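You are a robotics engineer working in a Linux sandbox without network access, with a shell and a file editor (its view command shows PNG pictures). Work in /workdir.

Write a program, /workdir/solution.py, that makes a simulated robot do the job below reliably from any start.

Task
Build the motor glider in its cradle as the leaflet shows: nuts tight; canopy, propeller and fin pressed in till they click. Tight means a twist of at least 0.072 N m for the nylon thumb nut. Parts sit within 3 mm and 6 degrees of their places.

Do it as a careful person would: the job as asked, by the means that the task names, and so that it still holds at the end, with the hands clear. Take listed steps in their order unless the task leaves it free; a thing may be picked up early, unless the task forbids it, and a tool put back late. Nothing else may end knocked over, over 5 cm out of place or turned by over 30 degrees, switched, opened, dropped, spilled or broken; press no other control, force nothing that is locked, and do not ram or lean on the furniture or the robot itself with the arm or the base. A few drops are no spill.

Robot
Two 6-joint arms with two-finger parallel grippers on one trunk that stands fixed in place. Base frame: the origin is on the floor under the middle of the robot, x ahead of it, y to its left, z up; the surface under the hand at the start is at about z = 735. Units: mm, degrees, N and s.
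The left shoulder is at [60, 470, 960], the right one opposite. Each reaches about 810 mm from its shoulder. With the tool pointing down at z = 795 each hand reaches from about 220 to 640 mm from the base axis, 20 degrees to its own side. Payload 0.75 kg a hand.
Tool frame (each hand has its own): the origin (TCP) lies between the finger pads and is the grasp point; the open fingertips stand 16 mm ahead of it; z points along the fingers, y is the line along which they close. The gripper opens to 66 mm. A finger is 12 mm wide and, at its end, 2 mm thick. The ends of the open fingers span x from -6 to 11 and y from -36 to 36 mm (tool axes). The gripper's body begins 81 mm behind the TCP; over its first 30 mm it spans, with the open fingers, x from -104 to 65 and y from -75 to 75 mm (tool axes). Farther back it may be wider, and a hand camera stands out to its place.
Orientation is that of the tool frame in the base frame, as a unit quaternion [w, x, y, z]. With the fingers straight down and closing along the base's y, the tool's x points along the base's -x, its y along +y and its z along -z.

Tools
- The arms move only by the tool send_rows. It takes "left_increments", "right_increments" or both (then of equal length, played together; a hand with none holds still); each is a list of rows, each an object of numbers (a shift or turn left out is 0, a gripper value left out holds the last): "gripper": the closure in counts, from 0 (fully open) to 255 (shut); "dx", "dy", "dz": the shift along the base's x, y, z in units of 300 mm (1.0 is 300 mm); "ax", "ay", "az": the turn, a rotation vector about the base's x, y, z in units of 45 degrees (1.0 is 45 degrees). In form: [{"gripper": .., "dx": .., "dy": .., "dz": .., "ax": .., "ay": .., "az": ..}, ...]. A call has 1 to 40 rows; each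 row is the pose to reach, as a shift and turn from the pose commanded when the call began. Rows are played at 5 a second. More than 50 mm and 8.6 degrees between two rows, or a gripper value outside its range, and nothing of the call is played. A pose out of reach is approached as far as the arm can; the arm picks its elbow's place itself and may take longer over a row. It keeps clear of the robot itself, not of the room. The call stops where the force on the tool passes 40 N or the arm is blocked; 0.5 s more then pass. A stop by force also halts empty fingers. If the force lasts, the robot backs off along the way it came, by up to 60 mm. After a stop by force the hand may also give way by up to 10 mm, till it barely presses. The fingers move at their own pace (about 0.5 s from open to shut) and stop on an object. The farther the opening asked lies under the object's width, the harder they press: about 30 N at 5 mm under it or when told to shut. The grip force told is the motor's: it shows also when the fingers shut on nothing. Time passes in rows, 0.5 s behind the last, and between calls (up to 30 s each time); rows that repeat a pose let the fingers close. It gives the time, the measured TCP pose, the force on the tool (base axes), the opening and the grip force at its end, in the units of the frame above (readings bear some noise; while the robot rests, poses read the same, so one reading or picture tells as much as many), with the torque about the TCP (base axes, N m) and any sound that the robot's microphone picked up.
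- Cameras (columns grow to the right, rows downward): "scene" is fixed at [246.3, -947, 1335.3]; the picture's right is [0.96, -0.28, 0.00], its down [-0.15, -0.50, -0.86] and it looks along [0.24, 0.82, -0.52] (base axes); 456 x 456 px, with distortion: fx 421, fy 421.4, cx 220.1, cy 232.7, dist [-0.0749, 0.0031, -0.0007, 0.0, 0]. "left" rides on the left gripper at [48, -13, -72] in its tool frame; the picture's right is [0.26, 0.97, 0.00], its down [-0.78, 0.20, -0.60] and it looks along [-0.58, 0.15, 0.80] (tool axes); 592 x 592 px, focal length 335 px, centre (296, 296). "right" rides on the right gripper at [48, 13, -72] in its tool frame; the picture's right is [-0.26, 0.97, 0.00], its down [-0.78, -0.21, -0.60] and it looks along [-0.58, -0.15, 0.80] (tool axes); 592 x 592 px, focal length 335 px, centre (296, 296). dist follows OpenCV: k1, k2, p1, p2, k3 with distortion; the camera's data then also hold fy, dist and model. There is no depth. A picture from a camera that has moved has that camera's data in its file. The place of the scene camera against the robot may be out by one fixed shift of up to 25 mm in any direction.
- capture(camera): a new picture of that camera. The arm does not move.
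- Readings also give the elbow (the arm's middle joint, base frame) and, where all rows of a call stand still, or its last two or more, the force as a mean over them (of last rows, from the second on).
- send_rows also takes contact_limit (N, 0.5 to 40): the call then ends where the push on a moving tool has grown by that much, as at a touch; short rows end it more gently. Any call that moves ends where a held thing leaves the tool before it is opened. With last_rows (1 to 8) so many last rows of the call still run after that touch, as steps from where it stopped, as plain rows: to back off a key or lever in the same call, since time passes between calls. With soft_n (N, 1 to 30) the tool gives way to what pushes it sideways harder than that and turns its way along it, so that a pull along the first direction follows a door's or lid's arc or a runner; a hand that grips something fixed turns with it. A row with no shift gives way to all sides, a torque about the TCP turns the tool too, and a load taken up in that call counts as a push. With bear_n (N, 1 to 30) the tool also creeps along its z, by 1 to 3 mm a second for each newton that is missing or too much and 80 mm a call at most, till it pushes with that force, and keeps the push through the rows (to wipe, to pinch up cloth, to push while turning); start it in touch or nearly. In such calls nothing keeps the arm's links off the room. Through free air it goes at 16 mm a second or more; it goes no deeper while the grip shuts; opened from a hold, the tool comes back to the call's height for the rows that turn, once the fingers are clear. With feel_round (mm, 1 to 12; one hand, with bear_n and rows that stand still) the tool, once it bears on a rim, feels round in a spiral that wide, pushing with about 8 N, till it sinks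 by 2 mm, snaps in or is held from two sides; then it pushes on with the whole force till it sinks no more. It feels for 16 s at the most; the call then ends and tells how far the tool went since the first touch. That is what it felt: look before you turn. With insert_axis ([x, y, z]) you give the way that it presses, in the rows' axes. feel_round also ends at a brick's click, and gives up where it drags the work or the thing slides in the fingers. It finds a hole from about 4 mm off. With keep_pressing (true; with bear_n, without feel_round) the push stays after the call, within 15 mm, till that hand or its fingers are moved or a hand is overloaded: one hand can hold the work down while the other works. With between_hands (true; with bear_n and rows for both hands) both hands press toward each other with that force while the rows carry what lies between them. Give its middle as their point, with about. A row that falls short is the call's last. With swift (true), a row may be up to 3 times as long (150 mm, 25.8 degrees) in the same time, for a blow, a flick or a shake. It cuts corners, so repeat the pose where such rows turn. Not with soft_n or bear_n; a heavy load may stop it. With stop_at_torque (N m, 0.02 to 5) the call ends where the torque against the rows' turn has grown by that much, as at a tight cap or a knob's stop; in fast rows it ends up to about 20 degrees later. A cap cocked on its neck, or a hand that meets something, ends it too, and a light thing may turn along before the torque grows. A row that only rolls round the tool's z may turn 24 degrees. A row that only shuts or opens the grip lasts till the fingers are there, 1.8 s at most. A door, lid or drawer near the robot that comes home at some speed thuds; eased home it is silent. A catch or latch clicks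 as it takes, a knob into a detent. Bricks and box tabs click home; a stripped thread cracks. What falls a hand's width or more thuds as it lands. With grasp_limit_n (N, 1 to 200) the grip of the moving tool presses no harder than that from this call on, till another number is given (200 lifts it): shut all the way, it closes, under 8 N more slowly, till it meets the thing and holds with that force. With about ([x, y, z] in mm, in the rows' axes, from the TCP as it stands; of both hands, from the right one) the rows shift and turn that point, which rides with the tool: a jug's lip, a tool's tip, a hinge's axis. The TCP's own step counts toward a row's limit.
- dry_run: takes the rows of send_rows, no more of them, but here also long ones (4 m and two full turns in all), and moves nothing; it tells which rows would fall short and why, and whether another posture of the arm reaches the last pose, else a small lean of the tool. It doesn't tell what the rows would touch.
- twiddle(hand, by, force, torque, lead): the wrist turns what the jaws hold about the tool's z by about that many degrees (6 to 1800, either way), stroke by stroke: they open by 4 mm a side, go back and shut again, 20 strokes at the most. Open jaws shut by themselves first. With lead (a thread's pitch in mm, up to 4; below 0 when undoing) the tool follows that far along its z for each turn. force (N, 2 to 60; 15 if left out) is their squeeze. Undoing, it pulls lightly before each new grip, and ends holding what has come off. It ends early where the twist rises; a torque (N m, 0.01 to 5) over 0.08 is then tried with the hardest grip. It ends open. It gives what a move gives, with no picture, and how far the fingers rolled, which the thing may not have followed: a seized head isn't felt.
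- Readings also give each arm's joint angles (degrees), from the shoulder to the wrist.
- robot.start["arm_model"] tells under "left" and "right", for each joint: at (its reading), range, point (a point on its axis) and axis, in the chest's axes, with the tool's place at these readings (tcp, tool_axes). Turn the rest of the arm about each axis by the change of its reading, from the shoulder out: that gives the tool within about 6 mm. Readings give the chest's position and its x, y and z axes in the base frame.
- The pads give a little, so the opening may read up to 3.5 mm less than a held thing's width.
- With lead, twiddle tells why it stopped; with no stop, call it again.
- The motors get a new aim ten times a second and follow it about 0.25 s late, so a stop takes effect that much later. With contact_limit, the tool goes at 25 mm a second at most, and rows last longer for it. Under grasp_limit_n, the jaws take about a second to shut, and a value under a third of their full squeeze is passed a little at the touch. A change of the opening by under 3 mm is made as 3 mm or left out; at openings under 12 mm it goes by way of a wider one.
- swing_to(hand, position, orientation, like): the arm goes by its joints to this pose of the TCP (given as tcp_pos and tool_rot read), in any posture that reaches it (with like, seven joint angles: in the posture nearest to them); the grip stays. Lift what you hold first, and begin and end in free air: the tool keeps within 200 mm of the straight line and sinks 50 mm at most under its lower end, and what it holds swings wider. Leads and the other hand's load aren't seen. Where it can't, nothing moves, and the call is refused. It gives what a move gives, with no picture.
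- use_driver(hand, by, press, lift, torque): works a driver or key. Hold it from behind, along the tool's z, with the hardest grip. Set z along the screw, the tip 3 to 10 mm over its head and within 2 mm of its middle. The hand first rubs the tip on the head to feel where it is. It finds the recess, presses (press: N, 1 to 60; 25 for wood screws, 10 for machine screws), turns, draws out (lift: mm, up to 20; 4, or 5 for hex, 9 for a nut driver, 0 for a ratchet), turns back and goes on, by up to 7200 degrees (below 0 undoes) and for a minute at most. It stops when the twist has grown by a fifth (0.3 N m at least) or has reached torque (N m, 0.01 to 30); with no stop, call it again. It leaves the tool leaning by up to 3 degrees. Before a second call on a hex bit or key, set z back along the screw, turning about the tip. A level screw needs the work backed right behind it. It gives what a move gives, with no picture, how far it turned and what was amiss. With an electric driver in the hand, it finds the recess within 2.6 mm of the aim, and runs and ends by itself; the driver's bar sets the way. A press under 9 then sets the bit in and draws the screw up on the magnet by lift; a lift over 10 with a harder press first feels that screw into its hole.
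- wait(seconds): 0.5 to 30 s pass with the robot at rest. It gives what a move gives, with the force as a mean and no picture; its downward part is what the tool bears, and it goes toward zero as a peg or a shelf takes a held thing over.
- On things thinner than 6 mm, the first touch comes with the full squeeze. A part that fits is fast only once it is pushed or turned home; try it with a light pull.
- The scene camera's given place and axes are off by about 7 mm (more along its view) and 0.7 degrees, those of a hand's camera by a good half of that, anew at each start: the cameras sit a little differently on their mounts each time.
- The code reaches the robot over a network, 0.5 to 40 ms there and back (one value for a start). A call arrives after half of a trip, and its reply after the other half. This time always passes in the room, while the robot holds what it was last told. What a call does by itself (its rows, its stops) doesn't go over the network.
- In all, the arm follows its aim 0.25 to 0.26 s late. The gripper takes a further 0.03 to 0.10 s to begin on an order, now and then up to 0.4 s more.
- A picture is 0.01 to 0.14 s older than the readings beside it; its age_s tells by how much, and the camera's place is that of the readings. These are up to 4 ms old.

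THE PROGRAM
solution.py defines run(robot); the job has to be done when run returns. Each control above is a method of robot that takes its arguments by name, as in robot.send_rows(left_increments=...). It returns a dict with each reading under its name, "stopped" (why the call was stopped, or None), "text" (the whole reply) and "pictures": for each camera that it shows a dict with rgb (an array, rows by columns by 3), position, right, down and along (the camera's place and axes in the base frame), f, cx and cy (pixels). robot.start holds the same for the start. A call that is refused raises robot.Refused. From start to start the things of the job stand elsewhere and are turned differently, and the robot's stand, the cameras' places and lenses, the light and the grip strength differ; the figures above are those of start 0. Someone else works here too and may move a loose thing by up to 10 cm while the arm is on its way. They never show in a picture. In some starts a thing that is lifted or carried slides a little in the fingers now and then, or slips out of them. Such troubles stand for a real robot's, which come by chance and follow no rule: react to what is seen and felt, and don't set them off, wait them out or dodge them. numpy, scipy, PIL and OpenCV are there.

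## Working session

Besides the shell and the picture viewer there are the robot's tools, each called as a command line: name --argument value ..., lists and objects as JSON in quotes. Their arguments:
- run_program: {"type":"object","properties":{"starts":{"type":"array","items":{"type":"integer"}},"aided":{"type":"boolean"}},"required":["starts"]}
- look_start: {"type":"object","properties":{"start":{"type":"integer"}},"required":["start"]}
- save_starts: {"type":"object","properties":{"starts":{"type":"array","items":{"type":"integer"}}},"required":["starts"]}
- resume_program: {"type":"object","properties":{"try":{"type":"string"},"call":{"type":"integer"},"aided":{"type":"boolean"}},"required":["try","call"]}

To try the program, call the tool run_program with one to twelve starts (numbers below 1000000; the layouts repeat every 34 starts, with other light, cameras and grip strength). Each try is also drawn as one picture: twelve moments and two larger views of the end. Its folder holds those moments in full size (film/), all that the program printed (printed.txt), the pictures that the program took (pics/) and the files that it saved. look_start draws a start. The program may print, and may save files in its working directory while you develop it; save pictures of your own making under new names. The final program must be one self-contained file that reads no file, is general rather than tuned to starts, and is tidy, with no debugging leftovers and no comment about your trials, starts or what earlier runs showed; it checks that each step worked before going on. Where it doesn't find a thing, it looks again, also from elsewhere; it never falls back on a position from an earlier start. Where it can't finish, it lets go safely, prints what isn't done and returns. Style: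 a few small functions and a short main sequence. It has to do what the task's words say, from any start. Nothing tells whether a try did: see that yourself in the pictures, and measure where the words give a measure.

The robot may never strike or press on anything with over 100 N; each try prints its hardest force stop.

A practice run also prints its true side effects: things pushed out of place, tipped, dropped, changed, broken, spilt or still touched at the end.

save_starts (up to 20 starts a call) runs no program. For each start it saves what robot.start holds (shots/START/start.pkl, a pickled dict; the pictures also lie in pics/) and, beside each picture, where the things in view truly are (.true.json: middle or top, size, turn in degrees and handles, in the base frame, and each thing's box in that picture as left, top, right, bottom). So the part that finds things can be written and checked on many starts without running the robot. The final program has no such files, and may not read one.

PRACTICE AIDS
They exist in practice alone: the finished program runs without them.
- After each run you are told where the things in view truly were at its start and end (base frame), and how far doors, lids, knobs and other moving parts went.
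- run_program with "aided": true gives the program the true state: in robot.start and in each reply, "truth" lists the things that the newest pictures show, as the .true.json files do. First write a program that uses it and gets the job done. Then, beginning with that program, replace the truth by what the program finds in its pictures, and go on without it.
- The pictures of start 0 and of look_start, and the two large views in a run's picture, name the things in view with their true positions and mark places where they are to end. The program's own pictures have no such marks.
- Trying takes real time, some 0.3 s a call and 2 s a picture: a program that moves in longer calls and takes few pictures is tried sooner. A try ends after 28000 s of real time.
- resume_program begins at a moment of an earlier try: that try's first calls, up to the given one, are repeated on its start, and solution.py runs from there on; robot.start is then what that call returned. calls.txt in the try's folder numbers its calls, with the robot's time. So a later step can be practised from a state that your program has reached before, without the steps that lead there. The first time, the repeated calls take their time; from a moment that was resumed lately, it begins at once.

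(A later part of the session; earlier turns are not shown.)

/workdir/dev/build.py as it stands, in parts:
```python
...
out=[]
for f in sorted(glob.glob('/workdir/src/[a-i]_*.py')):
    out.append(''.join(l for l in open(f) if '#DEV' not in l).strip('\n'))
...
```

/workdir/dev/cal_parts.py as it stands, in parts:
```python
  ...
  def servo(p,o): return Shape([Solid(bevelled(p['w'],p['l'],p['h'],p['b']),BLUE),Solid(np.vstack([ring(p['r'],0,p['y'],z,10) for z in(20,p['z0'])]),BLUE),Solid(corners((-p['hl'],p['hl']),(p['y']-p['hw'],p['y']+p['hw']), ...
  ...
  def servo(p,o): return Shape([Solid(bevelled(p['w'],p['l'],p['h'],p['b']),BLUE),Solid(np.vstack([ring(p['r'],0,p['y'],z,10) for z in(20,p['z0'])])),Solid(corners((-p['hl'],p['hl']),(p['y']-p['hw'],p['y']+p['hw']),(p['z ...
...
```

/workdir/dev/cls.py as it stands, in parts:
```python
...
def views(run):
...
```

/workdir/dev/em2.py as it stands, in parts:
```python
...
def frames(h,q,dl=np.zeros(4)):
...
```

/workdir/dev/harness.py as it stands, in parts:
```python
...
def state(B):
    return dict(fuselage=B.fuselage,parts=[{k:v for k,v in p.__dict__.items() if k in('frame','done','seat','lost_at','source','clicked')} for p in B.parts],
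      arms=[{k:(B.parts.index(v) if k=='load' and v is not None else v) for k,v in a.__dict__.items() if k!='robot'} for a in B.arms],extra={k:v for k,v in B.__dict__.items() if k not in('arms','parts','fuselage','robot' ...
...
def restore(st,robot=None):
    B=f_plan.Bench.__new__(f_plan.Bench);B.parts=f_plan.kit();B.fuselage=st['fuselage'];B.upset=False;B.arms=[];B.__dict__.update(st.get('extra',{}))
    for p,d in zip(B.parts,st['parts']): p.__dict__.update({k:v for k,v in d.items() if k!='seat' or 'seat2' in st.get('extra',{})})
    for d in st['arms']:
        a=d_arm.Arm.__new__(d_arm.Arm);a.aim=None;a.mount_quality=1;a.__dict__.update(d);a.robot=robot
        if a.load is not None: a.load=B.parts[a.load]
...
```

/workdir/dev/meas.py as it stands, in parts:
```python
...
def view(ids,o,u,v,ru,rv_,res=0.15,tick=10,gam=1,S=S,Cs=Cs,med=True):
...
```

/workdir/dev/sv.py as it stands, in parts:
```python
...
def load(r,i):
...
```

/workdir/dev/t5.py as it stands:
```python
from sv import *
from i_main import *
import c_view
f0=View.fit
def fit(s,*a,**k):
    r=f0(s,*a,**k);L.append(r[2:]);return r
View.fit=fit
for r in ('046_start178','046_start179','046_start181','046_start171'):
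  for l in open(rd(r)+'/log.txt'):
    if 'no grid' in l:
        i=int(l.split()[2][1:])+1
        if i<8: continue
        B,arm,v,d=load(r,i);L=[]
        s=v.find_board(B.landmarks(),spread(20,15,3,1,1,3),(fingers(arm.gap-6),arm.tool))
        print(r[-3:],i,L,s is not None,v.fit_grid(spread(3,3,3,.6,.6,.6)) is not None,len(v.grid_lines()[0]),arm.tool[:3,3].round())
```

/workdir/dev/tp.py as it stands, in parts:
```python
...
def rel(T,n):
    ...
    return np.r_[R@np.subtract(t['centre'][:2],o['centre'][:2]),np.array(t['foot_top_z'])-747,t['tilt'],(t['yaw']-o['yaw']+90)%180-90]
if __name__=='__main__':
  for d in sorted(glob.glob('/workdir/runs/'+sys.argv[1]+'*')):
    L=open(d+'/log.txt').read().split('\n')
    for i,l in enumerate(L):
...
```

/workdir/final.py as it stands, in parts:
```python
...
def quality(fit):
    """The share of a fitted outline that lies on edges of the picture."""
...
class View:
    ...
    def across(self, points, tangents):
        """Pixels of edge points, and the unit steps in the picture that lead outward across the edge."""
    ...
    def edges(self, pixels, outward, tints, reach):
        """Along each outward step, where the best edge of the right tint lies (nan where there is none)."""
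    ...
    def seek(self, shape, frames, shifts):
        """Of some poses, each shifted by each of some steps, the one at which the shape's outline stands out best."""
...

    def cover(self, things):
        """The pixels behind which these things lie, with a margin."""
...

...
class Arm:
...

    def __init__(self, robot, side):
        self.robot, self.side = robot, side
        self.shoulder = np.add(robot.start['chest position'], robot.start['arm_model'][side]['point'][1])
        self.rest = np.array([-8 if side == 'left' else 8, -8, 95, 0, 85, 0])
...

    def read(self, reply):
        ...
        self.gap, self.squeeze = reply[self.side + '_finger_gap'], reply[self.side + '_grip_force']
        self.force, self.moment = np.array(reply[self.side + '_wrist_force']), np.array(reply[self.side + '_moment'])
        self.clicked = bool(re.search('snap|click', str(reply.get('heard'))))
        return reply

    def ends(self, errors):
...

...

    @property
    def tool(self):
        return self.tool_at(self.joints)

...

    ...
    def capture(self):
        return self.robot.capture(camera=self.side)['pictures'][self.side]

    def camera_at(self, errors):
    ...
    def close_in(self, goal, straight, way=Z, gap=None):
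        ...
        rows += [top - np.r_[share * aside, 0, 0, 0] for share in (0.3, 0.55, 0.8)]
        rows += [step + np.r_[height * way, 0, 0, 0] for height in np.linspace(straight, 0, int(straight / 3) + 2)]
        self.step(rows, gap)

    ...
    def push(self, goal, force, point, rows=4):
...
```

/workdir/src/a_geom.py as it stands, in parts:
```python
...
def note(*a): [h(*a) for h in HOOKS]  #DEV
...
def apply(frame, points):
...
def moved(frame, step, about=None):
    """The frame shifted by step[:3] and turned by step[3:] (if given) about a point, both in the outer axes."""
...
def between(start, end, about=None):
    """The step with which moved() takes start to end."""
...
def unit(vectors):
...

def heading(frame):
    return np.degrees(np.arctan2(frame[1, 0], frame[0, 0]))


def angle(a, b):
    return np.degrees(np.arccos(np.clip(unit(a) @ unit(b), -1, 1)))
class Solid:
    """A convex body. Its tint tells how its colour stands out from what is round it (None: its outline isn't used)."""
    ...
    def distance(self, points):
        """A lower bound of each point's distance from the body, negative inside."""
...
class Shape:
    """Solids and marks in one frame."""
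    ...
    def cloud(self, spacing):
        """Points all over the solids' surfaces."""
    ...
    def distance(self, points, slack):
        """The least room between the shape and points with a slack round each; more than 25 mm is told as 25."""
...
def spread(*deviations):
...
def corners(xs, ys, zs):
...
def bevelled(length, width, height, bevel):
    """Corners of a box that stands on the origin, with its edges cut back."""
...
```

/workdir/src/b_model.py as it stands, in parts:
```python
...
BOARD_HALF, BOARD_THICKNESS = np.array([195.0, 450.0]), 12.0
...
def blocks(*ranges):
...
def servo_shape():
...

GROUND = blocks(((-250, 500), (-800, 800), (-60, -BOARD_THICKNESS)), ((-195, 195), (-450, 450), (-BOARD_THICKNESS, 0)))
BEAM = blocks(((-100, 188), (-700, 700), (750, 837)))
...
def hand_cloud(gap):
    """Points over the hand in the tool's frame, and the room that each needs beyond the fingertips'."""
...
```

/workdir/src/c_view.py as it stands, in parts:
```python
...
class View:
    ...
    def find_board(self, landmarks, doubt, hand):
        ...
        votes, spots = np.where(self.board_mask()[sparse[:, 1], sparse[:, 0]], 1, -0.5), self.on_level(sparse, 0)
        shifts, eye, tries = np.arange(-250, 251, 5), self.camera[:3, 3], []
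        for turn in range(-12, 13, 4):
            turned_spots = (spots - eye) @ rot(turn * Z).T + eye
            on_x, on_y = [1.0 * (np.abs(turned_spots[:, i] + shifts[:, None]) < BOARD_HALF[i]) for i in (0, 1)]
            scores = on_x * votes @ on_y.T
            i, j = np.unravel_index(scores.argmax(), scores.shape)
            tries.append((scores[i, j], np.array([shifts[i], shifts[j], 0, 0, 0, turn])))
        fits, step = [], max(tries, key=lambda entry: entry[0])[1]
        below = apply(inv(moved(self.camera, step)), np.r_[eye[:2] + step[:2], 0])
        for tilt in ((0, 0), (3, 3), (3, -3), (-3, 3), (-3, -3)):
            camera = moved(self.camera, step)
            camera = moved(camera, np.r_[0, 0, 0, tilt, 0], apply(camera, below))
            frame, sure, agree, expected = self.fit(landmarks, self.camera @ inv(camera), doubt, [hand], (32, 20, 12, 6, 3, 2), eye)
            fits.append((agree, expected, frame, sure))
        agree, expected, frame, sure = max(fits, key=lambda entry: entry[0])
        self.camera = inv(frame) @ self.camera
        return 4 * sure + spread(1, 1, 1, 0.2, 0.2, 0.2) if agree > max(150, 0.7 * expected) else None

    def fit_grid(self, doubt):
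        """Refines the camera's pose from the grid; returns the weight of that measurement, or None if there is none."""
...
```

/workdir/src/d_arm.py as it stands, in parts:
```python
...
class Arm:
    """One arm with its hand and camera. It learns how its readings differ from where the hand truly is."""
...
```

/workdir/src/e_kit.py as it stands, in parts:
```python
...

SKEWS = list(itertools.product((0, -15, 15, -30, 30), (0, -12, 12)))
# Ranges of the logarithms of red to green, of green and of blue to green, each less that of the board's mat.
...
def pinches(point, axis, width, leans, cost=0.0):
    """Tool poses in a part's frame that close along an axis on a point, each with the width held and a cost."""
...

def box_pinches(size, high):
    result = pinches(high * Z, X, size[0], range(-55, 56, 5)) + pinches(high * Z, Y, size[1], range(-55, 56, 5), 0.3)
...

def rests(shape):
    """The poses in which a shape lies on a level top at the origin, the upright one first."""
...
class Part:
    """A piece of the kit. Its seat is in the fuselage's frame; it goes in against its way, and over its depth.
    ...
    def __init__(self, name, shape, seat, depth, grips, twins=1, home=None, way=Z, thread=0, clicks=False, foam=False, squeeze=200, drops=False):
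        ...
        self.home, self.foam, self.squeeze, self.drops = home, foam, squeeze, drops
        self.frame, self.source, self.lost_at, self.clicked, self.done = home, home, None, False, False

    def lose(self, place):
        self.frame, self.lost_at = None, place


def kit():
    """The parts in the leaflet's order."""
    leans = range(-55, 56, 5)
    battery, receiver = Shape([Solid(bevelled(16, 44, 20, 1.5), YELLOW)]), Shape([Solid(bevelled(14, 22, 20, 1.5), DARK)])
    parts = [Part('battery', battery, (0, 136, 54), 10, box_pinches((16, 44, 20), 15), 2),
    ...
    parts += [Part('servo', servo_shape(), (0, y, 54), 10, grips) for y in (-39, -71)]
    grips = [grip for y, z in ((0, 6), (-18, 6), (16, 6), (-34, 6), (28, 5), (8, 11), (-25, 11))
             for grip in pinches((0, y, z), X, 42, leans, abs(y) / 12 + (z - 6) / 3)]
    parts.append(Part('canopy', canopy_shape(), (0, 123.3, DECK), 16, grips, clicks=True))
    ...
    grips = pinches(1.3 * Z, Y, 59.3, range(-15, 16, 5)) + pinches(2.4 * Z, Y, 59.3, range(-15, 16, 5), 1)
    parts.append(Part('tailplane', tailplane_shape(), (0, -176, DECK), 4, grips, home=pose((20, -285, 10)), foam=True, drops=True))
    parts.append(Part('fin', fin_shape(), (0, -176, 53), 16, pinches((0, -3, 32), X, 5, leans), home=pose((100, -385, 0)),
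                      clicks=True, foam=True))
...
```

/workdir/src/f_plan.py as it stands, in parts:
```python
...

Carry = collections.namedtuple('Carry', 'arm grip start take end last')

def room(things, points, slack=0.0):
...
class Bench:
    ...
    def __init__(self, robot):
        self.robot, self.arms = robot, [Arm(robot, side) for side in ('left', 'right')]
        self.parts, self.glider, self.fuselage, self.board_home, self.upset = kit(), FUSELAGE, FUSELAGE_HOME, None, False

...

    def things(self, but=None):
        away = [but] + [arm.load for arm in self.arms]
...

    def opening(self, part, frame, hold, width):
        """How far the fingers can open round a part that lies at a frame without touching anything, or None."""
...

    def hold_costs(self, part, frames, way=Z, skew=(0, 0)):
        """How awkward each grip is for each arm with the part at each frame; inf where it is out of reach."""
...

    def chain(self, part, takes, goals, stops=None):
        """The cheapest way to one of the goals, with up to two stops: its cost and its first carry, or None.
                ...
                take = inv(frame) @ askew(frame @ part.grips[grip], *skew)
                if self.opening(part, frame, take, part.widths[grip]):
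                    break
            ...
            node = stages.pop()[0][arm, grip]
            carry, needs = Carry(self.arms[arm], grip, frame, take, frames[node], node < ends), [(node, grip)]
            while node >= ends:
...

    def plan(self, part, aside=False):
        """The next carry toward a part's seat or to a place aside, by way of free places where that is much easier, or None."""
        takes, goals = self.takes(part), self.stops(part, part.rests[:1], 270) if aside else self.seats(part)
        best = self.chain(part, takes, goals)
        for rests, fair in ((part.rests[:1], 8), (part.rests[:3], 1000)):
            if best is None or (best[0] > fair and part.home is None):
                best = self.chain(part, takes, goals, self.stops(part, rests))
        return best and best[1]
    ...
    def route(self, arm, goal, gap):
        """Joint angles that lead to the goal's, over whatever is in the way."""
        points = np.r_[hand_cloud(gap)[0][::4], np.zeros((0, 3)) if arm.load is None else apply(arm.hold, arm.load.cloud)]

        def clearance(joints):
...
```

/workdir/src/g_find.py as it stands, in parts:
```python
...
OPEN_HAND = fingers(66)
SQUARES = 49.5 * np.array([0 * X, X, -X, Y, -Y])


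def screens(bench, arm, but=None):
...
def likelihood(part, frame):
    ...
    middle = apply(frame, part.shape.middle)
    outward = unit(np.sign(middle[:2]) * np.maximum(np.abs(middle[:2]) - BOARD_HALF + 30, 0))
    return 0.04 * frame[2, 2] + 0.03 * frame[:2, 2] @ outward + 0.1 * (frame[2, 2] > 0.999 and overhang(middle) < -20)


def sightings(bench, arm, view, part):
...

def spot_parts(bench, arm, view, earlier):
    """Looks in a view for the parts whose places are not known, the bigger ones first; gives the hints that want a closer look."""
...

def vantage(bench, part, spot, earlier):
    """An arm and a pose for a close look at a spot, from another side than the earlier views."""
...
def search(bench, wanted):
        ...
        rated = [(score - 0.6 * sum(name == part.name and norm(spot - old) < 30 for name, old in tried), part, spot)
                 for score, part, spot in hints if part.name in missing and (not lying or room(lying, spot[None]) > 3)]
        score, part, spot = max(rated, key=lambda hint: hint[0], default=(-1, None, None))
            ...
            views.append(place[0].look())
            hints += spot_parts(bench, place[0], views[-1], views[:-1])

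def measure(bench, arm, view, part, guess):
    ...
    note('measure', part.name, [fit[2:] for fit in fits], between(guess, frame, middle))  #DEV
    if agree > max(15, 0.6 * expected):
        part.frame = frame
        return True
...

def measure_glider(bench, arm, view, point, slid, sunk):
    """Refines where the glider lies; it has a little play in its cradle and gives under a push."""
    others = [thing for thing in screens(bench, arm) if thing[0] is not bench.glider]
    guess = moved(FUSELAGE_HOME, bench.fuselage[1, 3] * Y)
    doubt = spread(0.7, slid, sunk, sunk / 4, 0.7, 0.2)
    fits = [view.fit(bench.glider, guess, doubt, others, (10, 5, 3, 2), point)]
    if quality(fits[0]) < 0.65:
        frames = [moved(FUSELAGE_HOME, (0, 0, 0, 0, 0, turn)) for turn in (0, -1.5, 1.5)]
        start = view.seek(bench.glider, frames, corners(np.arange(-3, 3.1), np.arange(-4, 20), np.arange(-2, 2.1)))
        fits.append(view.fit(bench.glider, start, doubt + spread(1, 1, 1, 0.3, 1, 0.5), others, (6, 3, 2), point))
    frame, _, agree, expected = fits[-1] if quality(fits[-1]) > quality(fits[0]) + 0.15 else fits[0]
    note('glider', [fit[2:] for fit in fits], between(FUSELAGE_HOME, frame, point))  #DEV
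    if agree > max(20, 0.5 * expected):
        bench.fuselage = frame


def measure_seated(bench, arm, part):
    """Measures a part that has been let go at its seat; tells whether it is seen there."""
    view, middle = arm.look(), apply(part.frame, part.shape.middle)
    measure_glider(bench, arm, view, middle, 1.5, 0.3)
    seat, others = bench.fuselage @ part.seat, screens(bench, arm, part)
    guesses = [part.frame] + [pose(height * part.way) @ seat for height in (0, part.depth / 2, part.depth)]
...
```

```bash
cd /workdir; python - <<'E'
import re
p='src/c_view.py';s=open(p).read()
old=s[s.index("        shifts, eye, tries = np.arange(-250, 251, 5)"):s.index("    def fit_grid(self")]
new='''        shifts, eye, tries = np.arange(-250, 251, 5), self.camera[:3, 3], []
        odds = np.add.outer(shifts ** 2 / doubt[0, 0], shifts ** 2 / doubt[1, 1])
        for turn in range(-12, 13, 2):
            turned_spots = (spots - eye) @ rot(turn * Z).T + eye
            on_x, on_y = [1.0 * (np.abs(turned_spots[:, i] + shifts[:, None]) < BOARD_HALF[i]) for i in (0, 1)]
            scores = on_x * votes @ on_y.T - odds - turn ** 2 / doubt[5, 5]
            i, j = np.unravel_index(scores.argmax(), scores.shape)
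            tries.append((scores[i, j], np.array([shifts[i], shifts[j], 0, 0, 0, turn])))
        shifted = moved(self.camera, max(tries, key=lambda entry: entry[0])[1])
        tilted = [moved(shifted, (0, 0, 0, *tilt, 0), shifted[:3, 3] * (1, 1, 0)) for tilt in ((0, 0), (3, 3), (3, -3), (-3, 3), (-3, -3))]
        fits = [self.fit(landmarks, self.camera @ inv(camera), doubt, [hand], (32, 20, 12, 6, 3, 2), eye) for camera in [self.camera] + tilted]
        frame, sure, agree, expected = max(fits, key=lambda fit: fit[2])
        self.camera = inv(frame) @ self.camera
        return 4 * sure + spread(1, 1, 1, 0.2, 0.2, 0.2) if agree > max(150, 0.6 * expected) else None

'''
s=s.replace(old,new);open(p,'w').write(s)
E
cd dev; sed -i 's/if i<8: continue/if i<8 or load(r,i)[1].tool[2,3]<155: continue/' t5.py; python t5.py | head -40
```

```text
178 9 [(145, 324), (347, 350), (347, 350), (347, 350), (346, 350), (348, 351)] True True 2515 [-91. 206. 187.]
178 11 [(147, 343), (298, 303), (297, 303), (298, 303), (297, 303), (298, 303)] True True 2479 [ -93. -213.  187.]
178 167 [(347, 397), (347, 397), (346, 396), (348, 397), (346, 396), (348, 397)] True True 3195 [-90. 211. 178.]
178 168 [(123, 130), (123, 130), (123, 130), (113, 126), (122, 140), (104, 130)] False True 2558 [-82. 292. 199.]
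178 169 [(146, 147), (147, 147), (152, 152), (143, 146), (151, 151), (145, 149)] True False 2481 [-116.  367.  157.]
179 9 [(300, 338), (299, 338), (283, 337), (299, 338), (295, 338), (288, 337)] True True 1774 [-94. 206. 185.]
179 130 [(377, 443), (377, 443), (376, 442), (374, 444), (376, 442), (374, 443)] True True 1865 [-95. 205. 184.]
179 131 [(137, 144), (137, 144), (136, 144), (128, 141), (121, 154), (131, 144)] False True 1972 [-76. 289. 198.]
179 132 [(142, 146), (137, 145), (144, 151), (145, 157), (143, 150), (145, 156)] False False 1877 [-119.  361.  165.]
179 133 [(22, 518), (35, 406), (40, 373), (37, 452), (35, 415), (37, 503)] False False 1703 [-94. 118. 180.]
181 11 [(274, 341), (274, 341), (275, 341), (277, 340), (274, 341), (268, 343)] True True 2892 [-95. 203. 177.]
181 114 [(196, 382), (200, 382), (198, 383), (193, 380), (211, 387), (198, 386)] False True 2884 [-88. 197. 181.]
181 115 [(113, 164), (112, 164), (111, 163), (107, 162), (116, 175), (104, 172)] False True 2763 [-70. 294. 191.]
181 116 [(138, 138), (139, 139), (144, 146), (121, 152), (142, 146), (142, 153)] False True 2616 [-115.  361.  164.]
181 117 [(263, 386), (262, 387), (194, 390), (259, 388), (209, 390), (263, 387)] True True 2607 [-115.  137.  171.]
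181 118 [(187, 307), (187, 307), (189, 306), (162, 303), (186, 304), (183, 305)] True True 2881 [-123.  283.  196.]
181 119 [(214, 402), (214, 401), (198, 399), (213, 392), (211, 397), (213, 399)] False True 2946 [-92. 201. 182.]
181 120 [(114, 156), (114, 156), (110, 156), (110, 155), (114, 169), (101, 167)] False True 2756 [-73. 292. 189.]
181 121 [(117, 139), (118, 140), (117, 147), (124, 149), (127, 147), (123, 148)] False True 2459 [-112.  363.  161.]
181 122 [(256, 363), (257, 363), (262, 363), (257, 362), (254, 362), (257, 362)] True True 2659 [-116.  134.  172.]
181 123 [(186, 305), (185, 305), (189, 305), (176, 307), (188, 302), (172, 305)] True True 2691 [-124.  282.  197.]
171 9 [(288, 336), (288, 336), (287, 335), (287, 335), (284, 336), (282, 335)] True True 2027 [-91. 207. 179.]
```

```bash
cd /workdir; cat > dev/ed.py <<'E'
def sub(name,old,new,count=1):
    p='/workdir/src/'+name+'.py';s=open(p).read()
    assert s.count(old)>=1,('missing',name,old[:60])
    assert count!=1 or s.count(old)==1,('twice',name,old[:60])
    open(p,'w').write(s.replace(old,new))
def swap(name,start,end,new):
    """replaces from start up to (not including) end"""
    p='/workdir/src/'+name+'.py';s=open(p).read();assert s.count(start)==1,(name,start,s.count(start));i=s.index(start);j=s.index(end,i+1) if end else len(s)
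    open(p,'w').write(s[:i]+new+s[j:])
E
cd dev; python - <<'E'
from ed import *
sub('c_view','max(150, 0.6 * expected)','max(100, 0.6 * expected)')
sub('a_geom','''def heading(frame):
    return np.degrees(np.arctan2(frame[1, 0], frame[0, 0]))


''','''def heading(frame): return np.degrees(np.arctan2(frame[1, 0], frame[0, 0]))  #DEV
''')
sub('b_model',"GROUND = blocks(((-250, 500), (-800, 800), (-60, -BOARD_THICKNESS)), ((-195, 195), (-450, 450), (-BOARD_THICKNESS, 0)))",
"GROUND = blocks(((-250, 500), (-800, 800), (-60, -BOARD_THICKNESS)), ((-195, 195), (-450, 450), (-BOARD_THICKNESS, 0)),\n                ((-250, 500), (635, 900), (-60, 205)))")
# ---- arm
sub('d_arm','''    def __init__(self, robot, side):
        self.robot, self.side = robot, side
''','''    def __init__(self, robot, side, sounds):
        self.robot, self.side, self.sounds = robot, side, sounds
''')
sub('d_arm','''        self.force, self.moment = np.array(reply[self.side + '_wrist_force']), np.array(reply[self.side + '_moment'])
        self.clicked = bool(re.search('snap|click', str(reply.get('heard'))))
        return reply
''','''        self.force, self.clicked = np.array(reply[self.side + '_wrist_force']), self.listen(reply) > 0
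        self.moment = np.array(reply[self.side + '_moment'])  #DEV
        return reply

    def listen(self, reply):
        """Notes how many more parts were heard to snap in than to pop out."""
        heard = str(reply.get('heard'))
        clicks = len(re.findall('snap|click', heard)) - heard.count('pop')
        if clicks:
            self.sounds[reply['time']] = clicks
        return clicks
''')
sub('d_arm','''        return self.robot.capture(camera=self.side)['pictures'][self.side]
''','''        reply = self.robot.capture(camera=self.side)
        self.listen(reply)
        return reply['pictures'][self.side]
''')
sub('d_arm','''        rows += [step + np.r_[height * way, 0, 0, 0] for height in np.linspace(straight, 0, int(straight / 3) + 2)]
''','''        slow = min(straight, 18)
        heights = np.r_[np.arange(straight, slow, -7), np.linspace(slow, 0, int(slow / 3) + 2)]
        rows += [step + np.r_[height * way, 0, 0, 0] for height in heights]
''')
sub('d_arm','''    @property
    def parked(self):''','''    def cloud(self, gap):
        """Points over the hand and what it holds, in the tool's frame."""
        return np.r_[hand_cloud(gap)[0][::3], np.zeros((0, 3)) if self.load is None else apply(self.hold, self.load.cloud)]

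    @property
    def parked(self):''')
# ---- kit
swap('e_kit','def box_pinches(size, high):','def rests(shape):','''def top_pinches(point, axis, width, cost=0.0):
    """Grips on what a box shows above its pocket; the more the hand leans, the higher its tips have to be."""
    return [grip for lean in LEANS for grip in pinches(point + 3 * abs(np.sin(np.radians(lean))) * Z, axis, width, [lean], cost)]


def middle_pinches(size):
    return [grip for axis, width in zip((X, Y, Z), size) for grip in pinches(size[2] / 2 * Z, axis, width, range(0, 360, 15), 1)]


def box_pinches(size):
    return top_pinches(12.5 * Z, X, size[0]) + top_pinches(12.5 * Z, Y, size[1], 0.3) + middle_pinches(size)


def servo_pinches(horn):
    grips = top_pinches((0, 5, 13), X, 11) + top_pinches((0, 7.5, 13), X, 11, 0.5) + top_pinches(13.5 * Z, Y, 22) + middle_pinches((11, 22, 20))
    return [(hold, width, cost) for hold, width, cost in grips if horn.distance(apply(hold, hand_cloud(width)[0])).min() > 2.5]


''')
sub('e_kit','SKEWS = list','LEANS = range(-55, 56, 5)\nSKEWS = list')
swap('e_kit','    leans = range(-55, 56, 5)\n',"    grips = [grip for y, z in ((0, 6)",'''    battery, receiver, servo = Shape([Solid(bevelled(16, 44, 20, 1.5), YELLOW)]), Shape([Solid(bevelled(14, 22, 20, 1.5), DARK)]), servo_shape()
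    parts = [Part('battery', battery, (0, 136, 54), 10, box_pinches((16, 44, 20)), 2),
             Part('receiver', receiver, (0, 96, 54), 10, box_pinches((14, 22, 20)), 2)]
    parts += [Part('servo', servo, (0, y, 54), 10, servo_pinches(servo.solids[2])) for y in (-39, -71)]
''')
sub('e_kit','X, 42, leans, abs(y)','X, 42, LEANS, abs(y)')
sub('e_kit','X, 5, leans)','X, 5, LEANS)')
sub('e_kit','foam=True, drops=True))','foam=True, squeeze=7, drops=True))')
sub('e_kit','''        self.frame, self.source, self.lost_at, self.clicked, self.done = home, home, None, False, False
''','''        self.frame, self.source, self.lost_at = home, home, None
        self.clicked = self.done = self.stuck = self.upset = False
''')
sub('e_kit','''    def lose(self, place):
        self.frame, self.lost_at = None, place
''','''    def lose(self, place, upset=False):
        """Forgets where the part is; if it was upset, it may lie any way up."""
        self.frame, self.lost_at, self.upset = None, place, self.upset or upset

    def shun(self, grip):
        """Makes a grip that has failed, and those like it, less likely to be chosen again."""
        self.costs = self.costs + 2 * (np.einsum('ijk,jk->i', self.grips[:, :3, :3], self.grips[grip, :3, :3]) > 2.93)
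''')
# ---- plan
sub('f_plan',"'arm grip start take end last')","'arm grip start take gap end last')")
sub('f_plan','''        self.robot, self.arms = robot, [Arm(robot, side) for side in ('left', 'right')]
''','''        self.robot, self.sounds = robot, {}
        self.arms = [Arm(robot, side, self.sounds) for side in ('left', 'right')]
''')
swap('f_plan','    def opening(self','    def hold_costs','''    def opening(self, part, frame, hold, width, leeway=0):
        """How far the fingers can open to come down round a part that lies at a frame, or None.

        They touch nothing, or graze other things by no more than the leeway.
        """
        things, tool = self.obstacles(part), frame @ hold
        for gap in np.minimum(width + np.array([1.5, 22, 14, 7]), 66):
            (points, slack), wide = hand_cloud(gap), gap > width + 2
            points, lifts = apply(tool, points), (6, 14, 24, 36) if wide else ()
            points, slack = np.vstack([points] + [points[::3] + lift * Z for lift in lifts]), np.r_[slack, np.tile(slack[::3], len(lifts))]
            free = all(room([thing], points, slack) > max(gap - width, 5) / 10 - leeway * (index > 1) for index, thing in enumerate(things))
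            if not wide and not free:
                break
            if wide and free and (part.foam or room([(part.shape, frame)], points) > 2):
                return gap
        return None

    def headroom(self, points, but=None):
        """How far some points have to be lifted to be well clear of the things."""
        return next((lift for lift in range(0, 84, 6) if room(self.things(but), points + lift * Z) > 12), 84)

    def way_out(self, arm):
        """The least shift that takes a part just gripped from under whatever overhangs it."""
        points, things = apply(arm.tool, arm.cloud(arm.gap)) + 4 * Z, self.things()
        least = min(room(things, points), 2) - 1
        for shift in sorted(corners(*2 * [np.arange(-42, 43, 6)], [0]), key=norm):
            if all(room(things, points + shift + lift * Z) > 1.5 for lift in range(arm.load.depth + 4, 80, 10)):
                if all(room(things, points + share * shift) > least for share in (0.25, 0.5, 0.75, 1)):
                    return shift
        return np.zeros(3)

''')
sub('f_plan','def chain(self, part, takes, goals, stops=None):','def chain(self, part, takes, goals, stops=None, leeway=0):')
sub('f_plan','if self.opening(part, frame, take, part.widths[grip]):','if gap := self.opening(part, frame, take, part.widths[grip], leeway):')
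sub('f_plan','grip, frame, take, frames[node]','grip, frame, take, gap, frames[node]')
sub('f_plan','def plan(self, part, aside=False):','def plan(self, part, aside=False, leeway=0):')
sub('f_plan','''        best = self.chain(part, takes, goals)
        for rests''','''        best = self.chain(part, takes, goals, None, leeway)
        for rests''')
sub('f_plan','self.stops(part, rests))','self.stops(part, rests), leeway)')
sub('f_plan','''        points = np.r_[hand_cloud(gap)[0][::4], np.zeros((0, 3)) if arm.load is None else apply(arm.hold, arm.load.cloud)]
''','''        points = arm.cloud(gap)
''')
sub('f_plan','''    def things(self, but=None):''','''    def unsnapped(self):
        """How many of the parts that have clicked in were heard to pop out again."""
        return sum(part.clicked for part in self.parts) - sum(self.sounds.values())

    def things(self, but=None):''')
E
python - <<'E'
import sys;sys.path[:0]=['/workdir/src']
from e_kit import *
K=kit();p=K[2];print(len(p.grips))
for g,w,c in zip(p.grips,p.widths,p.costs):
    if w==11 and c<1: print(apply(g,PINCH).round(1)[1],round(np.degrees(np.arctan2(g[1,2],-g[2,2]))),g[1,0]>0,end=' | ')
print(sum(p.widths==22),sum(p.widths==20),sum((p.widths==11)&(p.costs==1)))
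E
```

```text
173
5.0 -55 True | 5.0 -55 False | 5.0 -50 True | 5.0 -50 False | 5.0 -45 True | 5.0 -45 False | 5.0 -40 True | 5.0 -40 False | 5.0 -35 True | 5.0 -35 False | 5.0 -30 True | 5.0 -30 False | 5.0 -25 True | 5.0 -25 False | 5.0 -20 True | 5.0 -20 False | 5.0 -15 False | 5.0 -10 False | 7.5 -55 True | 7.5 -55 False | 7.5 -50 True | 7.5 -50 False | 7.5 -45 True | 7.5 -45 False | 7.5 -40 True | 7.5 -40 False | 7.5 -35 True | 7.5 -35 False | 7.5 -30 True | 7.5 -30 False | 7.5 -25 True | 7.5 -25 False | 7.5 -20 True | 7.5 -20 False | 7.5 -15 True | 7.5 -15 False | 7.5 -10 True | 7.5 -10 False | 7.5 -5 False | 7.5 0 False | 94 6 33
```

```bash
cd /workdir/dev; python - <<'E'
from ed import *
sub('g_find','''    outward = unit(np.sign(middle[:2]) * np.maximum(np.abs(middle[:2]) - BOARD_HALF + 30, 0))
    return 0.04 * frame[2, 2] + 0.03 * frame[:2, 2] @ outward + 0.1 * (frame[2, 2] > 0.999 and overhang(middle) < -20)
''','''    outward = unit(np.sign(middle[:2]) * np.maximum(np.abs(middle[:2]) - BOARD_HALF + 30, 0))
    steady = frame[2, 2] > 0.999 and overhang(middle) < -8
    return 0.04 * frame[2, 2] + 0.03 * frame[:2, 2] @ outward + (0.05 if part.upset else 0.15) * steady
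''')
swap('g_find','def spot_parts(','def vantage(','''def spot_parts(bench, arm, view, earlier, hints):
    """Looks in a view for the parts whose places are not known, the bigger ones first, and adds what it sees to the hints.

    Once a part is certain to be at a spot, the best reading of that spot tells how it lies.
    """
    passed = set()
    for part in sorted(bench.parts, key=lambda part: -np.prod(part.shape.high - part.shape.low)):
        if part.frame is not None or part.name in passed or (part.home is not None and measure(bench, arm, view, part, part.home)):
            continue
        found = [Hint(*recognise(bench, arm, view, part, patch, earlier), part, spot) for patch, spot in sightings(bench, arm, view, part)]
        hints += found
        [note('hint', part.name, hint.score, apply(hint.frame, part.shape.middle), hint.frame[2, :3], hint.sure) for hint in found if hint.score]  #DEV
        if sure := max((hint for hint in found if hint.sure), key=lambda hint: hint.score, default=None):
            same = [hint for hint in hints if hint.score and hint.part.name == part.name and norm(apply(hint.frame - sure.frame, part.shape.middle)) < 12]
            part.frame = max(same, key=lambda hint: hint.score + 0.05 * (hint is sure)).frame
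            note('spotted', part.name, sure.score, apply(part.frame, part.shape.middle), part.frame[2, :3])  #DEV
        else:
            passed.add(part.name)


''')
sub('g_find',"SQUARES = 49.5 * np.array([0 * X, X, -X, Y, -Y])\n","SQUARES = 49.5 * np.array([0 * X, X, -X, Y, -Y])\nHint = collections.namedtuple('Hint', 'score frame sure part spot')\n")
sub('g_find',"for score, part, spot in hints if part.name in missing","for score, _, _, part, spot in hints if part.name in missing")
sub('g_find',"hints += spot_parts(bench, place[0], views[-1], views[:-1])","spot_parts(bench, place[0], views[-1], views[:-1], hints)")
sub('g_find',"    if agree > max(15, 0.6 * expected):\n        part.frame = frame","    if agree > max(15, 0.52 * expected):\n        part.frame = frame")
E
cat > gy.py <<'E'
"""glider y estimate against truth over logged views"""
from sv import *
from tp import rel
import g_find,a_geom,sys,time
def cases(runs):
    for r in runs:
        for l in open(r+'/log.txt'):
            w=l.split()
            if w[3:4]==['glider']: yield r.split('/')[-1],int(w[2][1:])
if __name__=='__main__':
    R=sorted(glob.glob('/workdir/runs/046*'));out=[];t0=time.time()
    for r,i in cases(R):
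        B,arm,v,d=load(r,i);v.hand=arm.hand
        p=arm.load or min((p for p in B.parts if p.frame is not None and not p.done),key=lambda p:norm(p.frame[:3,3]-apply(arm.tool,PINCH)))
        if p.name not in sys.argv[1].split(','): continue
        if arm.load is not None: measure_load(B,arm,v,spread(0.7, 0.3, 0.7, 0.5, 2, 0.3))
        ty=rel(d['truth'],'fusel')[1]+3.2;res=[]
        for off in (0,-5,5):
            B.fuselage=moved(FUSELAGE_HOME,(ty+off)*Y);keep=B.fuselage
            g_find.measure_glider(B,arm,v,seat_at(B,p,p.depth)[:3,3],3,.3)
            res.append(B.fuselage[1,3]-ty if B.fuselage is not keep else np.nan)
        out.append((r[-3:],i,p.name,res))
    E=np.array([o[3] for o in out]);print(len(E),'nofit',np.isnan(E).sum(0),'bad',(np.abs(E)>2).sum(0),'median',np.nanmedian(E,0),'%.0fs'%(time.time()-t0))
    print(' | '.join('%s:%d %s'%(o[0],o[1],np.round(o[3]).tolist()) for o in out if np.any(np.abs(o[3])>2)).replace('.0','')[:1500])
E
sed -i "s/B.upset=False;B.arms=\[\];/B.upset=False;B.arms=[];B.sounds={};/; s/a.mount_quality=1;a.__dict__.update(d);/a.mount_quality=1;a.__dict__.update(d);a.sounds=B.sounds;/; s/if k in('frame','done','seat','lost_at','source','clicked')/if k in('frame','done','seat','lost_at','source','clicked','stuck','upset')/" harness.py
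python gy.py tailplane,fin & python gy.py wing,nut; wait
```

```text
77 nofit [5 8 5] bad [ 2 26 32] median [ 0.2 -0.4  1.2] 146s
171:91 [0, -8, 4] | 171:92 [0, 9, 4] | 171:93 [0, -3, 2] | 171:103 [0, -8, 3] | 171:104 [2, -2, 6] | 171:105 [0, -1, 6] | 171:109 [0, -10, 5] | 171:110 [3, -2, 7] | 171:111 [0, -0, 7] | 171:115 [-0, -6, 4] | 171:120 [-0, -7, 4] | 171:121 [-0, nan, 7] | 171:127 [0, nan, 7] | 174:112 [-1, -8, 4] | 174:113 [-0, nan, 4] | 174:114 [-1, -0, 4] | 174:120 [-1, -5, 4] | 176:87 [-0, -8, 4] | 176:88 [-1, -6, 3] | 176:89 [-0, -3, 4] | 176:92 [1, -9, 1] | 178:93 [0, -7, 0] | 178:94 [1, -4, 5] | 178:95 [0, -4, 5] | 179:73 [-0, -0, 3] | 179:74 [1, 9, 5] | 179:75 [-0, -4, 5] | 179:80 [2, 6, 6] | 179:87 [-0, -0, 6] | 180:100 [1, -8, 4] | 180:101 [1, -3, 6] | 180:102 [1, -4, 5] | 180:108 [1, -2, 7] | 181:69 [0, -8, 4] | 181:70 [-1, -5, 3] | 181:71 [0, -3, 0]
140 nofit [4 7 7] bad [3 7 3] median [ 0.1 -0.1  0.1] 196s
171:140 [-1, -6, -0] | 171:141 [0, -6, 0] | 171:142 [2, -5, 2] | 171:143 [0, -7, 0] | 171:144 [1, -6, 1] | 176:105 [2, 1, 2] | 176:106 [-3, -4, -3] | 178:159 [-0, -0, 3] | 181:107 [-2, -2, 0]
```

```bash
cd /workdir; grep -n "Hint\|0.52" src/g_find.py | head; ls dev/gy.py dev/ed.py
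```

```text
9:Hint = collections.namedtuple('Hint', 'score frame sure part spot')
173:        found = [Hint(*recognise(bench, arm, view, part, patch, earlier), part, spot) for patch, spot in sightings(bench, arm, view, part)]
239:    if agree > max(15, 0.52 * expected):
dev/ed.py
dev/gy.py
```

```bash
cd /workdir/dev; python - <<'E'
from ed import *
sub('c_view','''    def cover(self, things):''','''    def slide(self, shape, frame, others, shifts):
        """For each of some shifts along a shape's y, how many points of its crosswise edges lie on edges of the picture."""
        samples = np.hstack(self.samples(shape, frame, others))
        points, tangents, tints = np.hsplit(samples[np.abs(samples[:, 4]) < 0.7], 3)
        if len(points) == 0:
            return np.zeros(len(shifts))
        offsets = [self.edges(*self.across(apply(frame, points + shift * Y), tangents @ frame[:3, :3].T), tints, 2) for shift in shifts]
        return np.sum(np.abs(offsets) < 1.5, 1)

    def cover(self, things):''')
swap('g_find','def measure_glider(','def measure_seated(','''def measure_glider(bench, arm, view, point, slid, sunk):
    """Refines where the glider lies; it has a little play in its cradle, slides along it and gives under a push."""
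    others = [thing for thing in screens(bench, arm) if thing[0] is not bench.glider]
    guess, doubt = moved(FUSELAGE_HOME, bench.fuselage[1, 3] * Y), spread(0.7, 0.6, sunk, sunk / 4, 0.7, 0.2)
    fits = [view.fit(bench.glider, guess, doubt, others, (10, 5, 3, 2), point)]
    if quality(fits[0]) < 0.65:
        frames = [moved(FUSELAGE_HOME, (0, 0, 0, 0, 0, turn)) for turn in (0, -1.5, 1.5)]
        start = view.seek(bench.glider, frames, corners(np.arange(-3, 3.1), np.arange(-4, 20), np.arange(-2, 2.1)))
        fits.append(view.fit(bench.glider, start, doubt + spread(1, 3, 1, 0.3, 1, 0.5), others, (6, 3, 2), point))
    fit, shifts = fits[-1] if quality(fits[-1]) > quality(fits[0]) + 0.15 else fits[0], np.arange(-12, 12.1, 0.5)
    scores = view.slide(bench.glider, fit[0], others, shifts) - np.minimum((shifts / slid) ** 2, 8)
    if abs(shift := shifts[scores.argmax()]) > 0.5:
        fits.append(view.fit(bench.glider, moved(fit[0], shift * Y), doubt, others, (4, 3, 2), point))
        fit = fits[-1] if fits[-1][2] > fit[2] else fit
    frame, _, agree, expected = fit
    note('glider', [fit[2:] for fit in fits], between(FUSELAGE_HOME, frame, point))  #DEV
    if agree > max(20, 0.5 * expected):
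        bench.fuselage = frame


''')
E
python gy.py tailplane,fin & python gy.py wing; wait
```

```text
30 nofit [0 0 0] bad [ 0  5 15] median [ 0.1 -0.3  1.6] 142s
171:140 [-0, -1, -4] | 171:141 [0, 0, -9] | 171:142 [1, -5, 2] | 171:143 [0, -7, -7] | 171:145 [0, -8, 4] | 176:103 [-0, -5, 2] | 176:104 [-0, 1, 3] | 176:105 [2, 1, 4] | 176:107 [-0, -3, 1] | 178:109 [-0, -2, 2] | 179:101 [0, -0, 4] | 179:102 [0, 0, 3] | 180:120 [0, 0, 3] | 180:121 [0, 1, 3] | 180:122 [1, 2, 2] | 181:87 [0, -1, 3]
77 nofit [6 5 5] bad [ 0 14 20] median [ 0.  -0.2  0.4] 169s
171:92 [0, 9, 5] | 171:104 [0, -5, 5] | 171:105 [0, 0, 5] | 171:110 [0, -5, 5] | 171:121 [-0, -0, 5] | 171:127 [0, 0, 5] | 174:113 [nan, -1, 5] | 174:114 [-1, -0, 5] | 174:120 [-0, -5, 5] | 176:88 [-0, -5, 5] | 176:89 [-0, -3, 5] | 178:94 [0, -5, 5] | 178:95 [0, -0, 5] | 179:74 [0, -5, 5] | 179:75 [-0, -4, -0] | 179:80 [0, -5, 5] | 179:87 [-0, -0, 5] | 180:101 [0, -5, 5] | 180:102 [0, -5, 5] | 180:108 [0, 1, 5] | 181:70 [-0, -5, 5] | 181:71 [0, -3, 1]
```

```bash
cd /workdir/dev; python - <<'E'
from ed import *
swap('g_find','def measure_glider(','def measure_seated(','''def measure_glider(bench, arm, view, point, slid, sunk):
    """Refines where the glider lies; it has a little play in its cradle, slides along it and gives under a push."""
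    others, shifts = [thing for thing in screens(bench, arm) if thing[0] is not bench.glider], np.arange(-12, 12.1, 0.5)
    guess, doubt = moved(FUSELAGE_HOME, bench.fuselage[1, 3] * Y), spread(0.7, 0.6, sunk, sunk / 4, 0.7, 0.2)

    def oddness(shift):
        return np.minimum((shift / slid) ** 2, 10)

    shift = shifts[np.argmax(view.slide(bench.glider, guess, others, shifts) - oddness(shifts))]
    fits = [view.fit(bench.glider, moved(guess, along * Y), doubt, others, (10, 5, 3, 2), point) for along in {0, shift * (abs(shift) > 1)}]
    if max(map(quality, fits)) < 0.65:
        frames = [moved(FUSELAGE_HOME, (0, 0, 0, 0, 0, turn)) for turn in (0, -1.5, 1.5)]
        start = view.seek(bench.glider, frames, corners(np.arange(-3, 3.1), np.arange(-4, 20), np.arange(-2, 2.1)))
        far = view.fit(bench.glider, start, doubt + spread(1, 3, 1, 0.3, 1, 0.5), others, (6, 3, 2), point)
        fits += [far] if quality(far) > max(map(quality, fits)) + 0.15 else []
    frame, _, agree, expected = max(fits, key=lambda fit: fit[2] - oddness(fit[0][1, 3] - guess[1, 3]))
    note('glider', [fit[2:] for fit in fits], between(FUSELAGE_HOME, frame, point))  #DEV
    if agree > max(20, 0.5 * expected):
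        bench.fuselage = frame


''')
E
python gy.py tailplane,fin & python gy.py wing,canopy,propeller; wait
```

```text
77 nofit [6 6 5] bad [ 0 17 21] median [ 0.  -0.2  0.4] 156s
171:92 [0, 0, 5] | 171:93 [0, -3, 0] | 171:104 [0, -5, 5] | 171:105 [0, 0, 5] | 171:110 [0, -5, 5] | 171:121 [-0, -0, 5] | 171:127 [0, 0, 5] | 174:113 [nan, nan, 5] | 174:114 [-1, -1, 5] | 174:120 [-0, -5, 5] | 176:87 [-0, -8, -0] | 176:88 [-0, -5, 5] | 176:89 [-0, -3, 5] | 176:92 [0, -8, 5] | 178:94 [0, -5, 5] | 178:95 [0, -5, 5] | 179:74 [0, -5, 5] | 179:75 [-0, -4, -0] | 179:80 [0, -5, 5] | 179:87 [-0, -0, 5] | 180:101 [0, -5, 5] | 180:102 [0, -5, 5] | 180:108 [0, 1, 5] | 181:70 [-0, -5, 5] | 181:71 [0, -3, 1]
81 nofit [12 12 12] bad [ 3 21 16] median [ 0.1 -0.2  0.3] 160s
171:141 [0, -6, -7] | 171:142 [1, -5, 4] | 171:143 [0, -7, -7] | 171:144 [0, -6, -6] | 174:96 [-0, -5, 4] | 174:97 [-0, -5, 1] | 174:107 [-0, -3, -1] | 174:108 [3, -4, 5] | 176:83 [0, -5, 5] | 176:103 [-0, -5, 2] | 176:104 [-0, 1, 3] | 176:105 [2, 2, 3] | 176:106 [-3, -4, -3] | 178:80 [0, -8, 0] | 178:88 [-0, 2, 2] | 178:89 [-0, -2, 5] | 179:58 [2, -5, 2] | 180:95 [0, -5, -2] | 180:96 [0, -5, -2] | 180:122 [1, 1, 3] | 181:57 [-0, -5, 0] | 181:58 [-0, -5, 0] | 181:64 [-0, -5, -1] | 181:65 [-0, -5, 1]
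```

```bash
cd /workdir; for f in runs/04[3-7]_*/log.txt; do awk -v f=${f:5:12} '/ gripped /{n++; t=$2} / PLAN /{p=$5} /TROUBLE/&&/left the tool|slipped/{printf "%s pick%d %s grip@%s lost@%s; ", f,n,p,t,$2; k=1} END{if(k)print " total picks",n}' $f; done; for f in runs/046_*/log.txt; do printf "%s:%s " ${f:14:3} $(grep -c " gripped " $f); done
```

```text
043_start37/ pick1 wing grip@78s lost@80s;  total picks 1
043_start42/ pick1 wing grip@86s lost@88s;  total picks 1
043_start43/ pick1 wing grip@83s lost@85s;  total picks 1
043_start59/ pick1 wing grip@91s lost@92s;  total picks 1
044_start42/ pick2 nut grip@146s lost@157s; 044_start42/ pick2 nut grip@146s lost@157s;  total picks 2
046_start171 pick7 propeller grip@520s lost@538s;  total picks 20
046_start174 pick2 receiver grip@244s lost@247s; 046_start174 pick13 fin grip@811s lost@816s;  total picks 13
046_start175 pick3 servo grip@339s lost@349s;  total picks 3
171:20 172:2 173:15 174:13 175:3 176:13 177:10 178:18 179:13 180:12 181:12 182:6 
```

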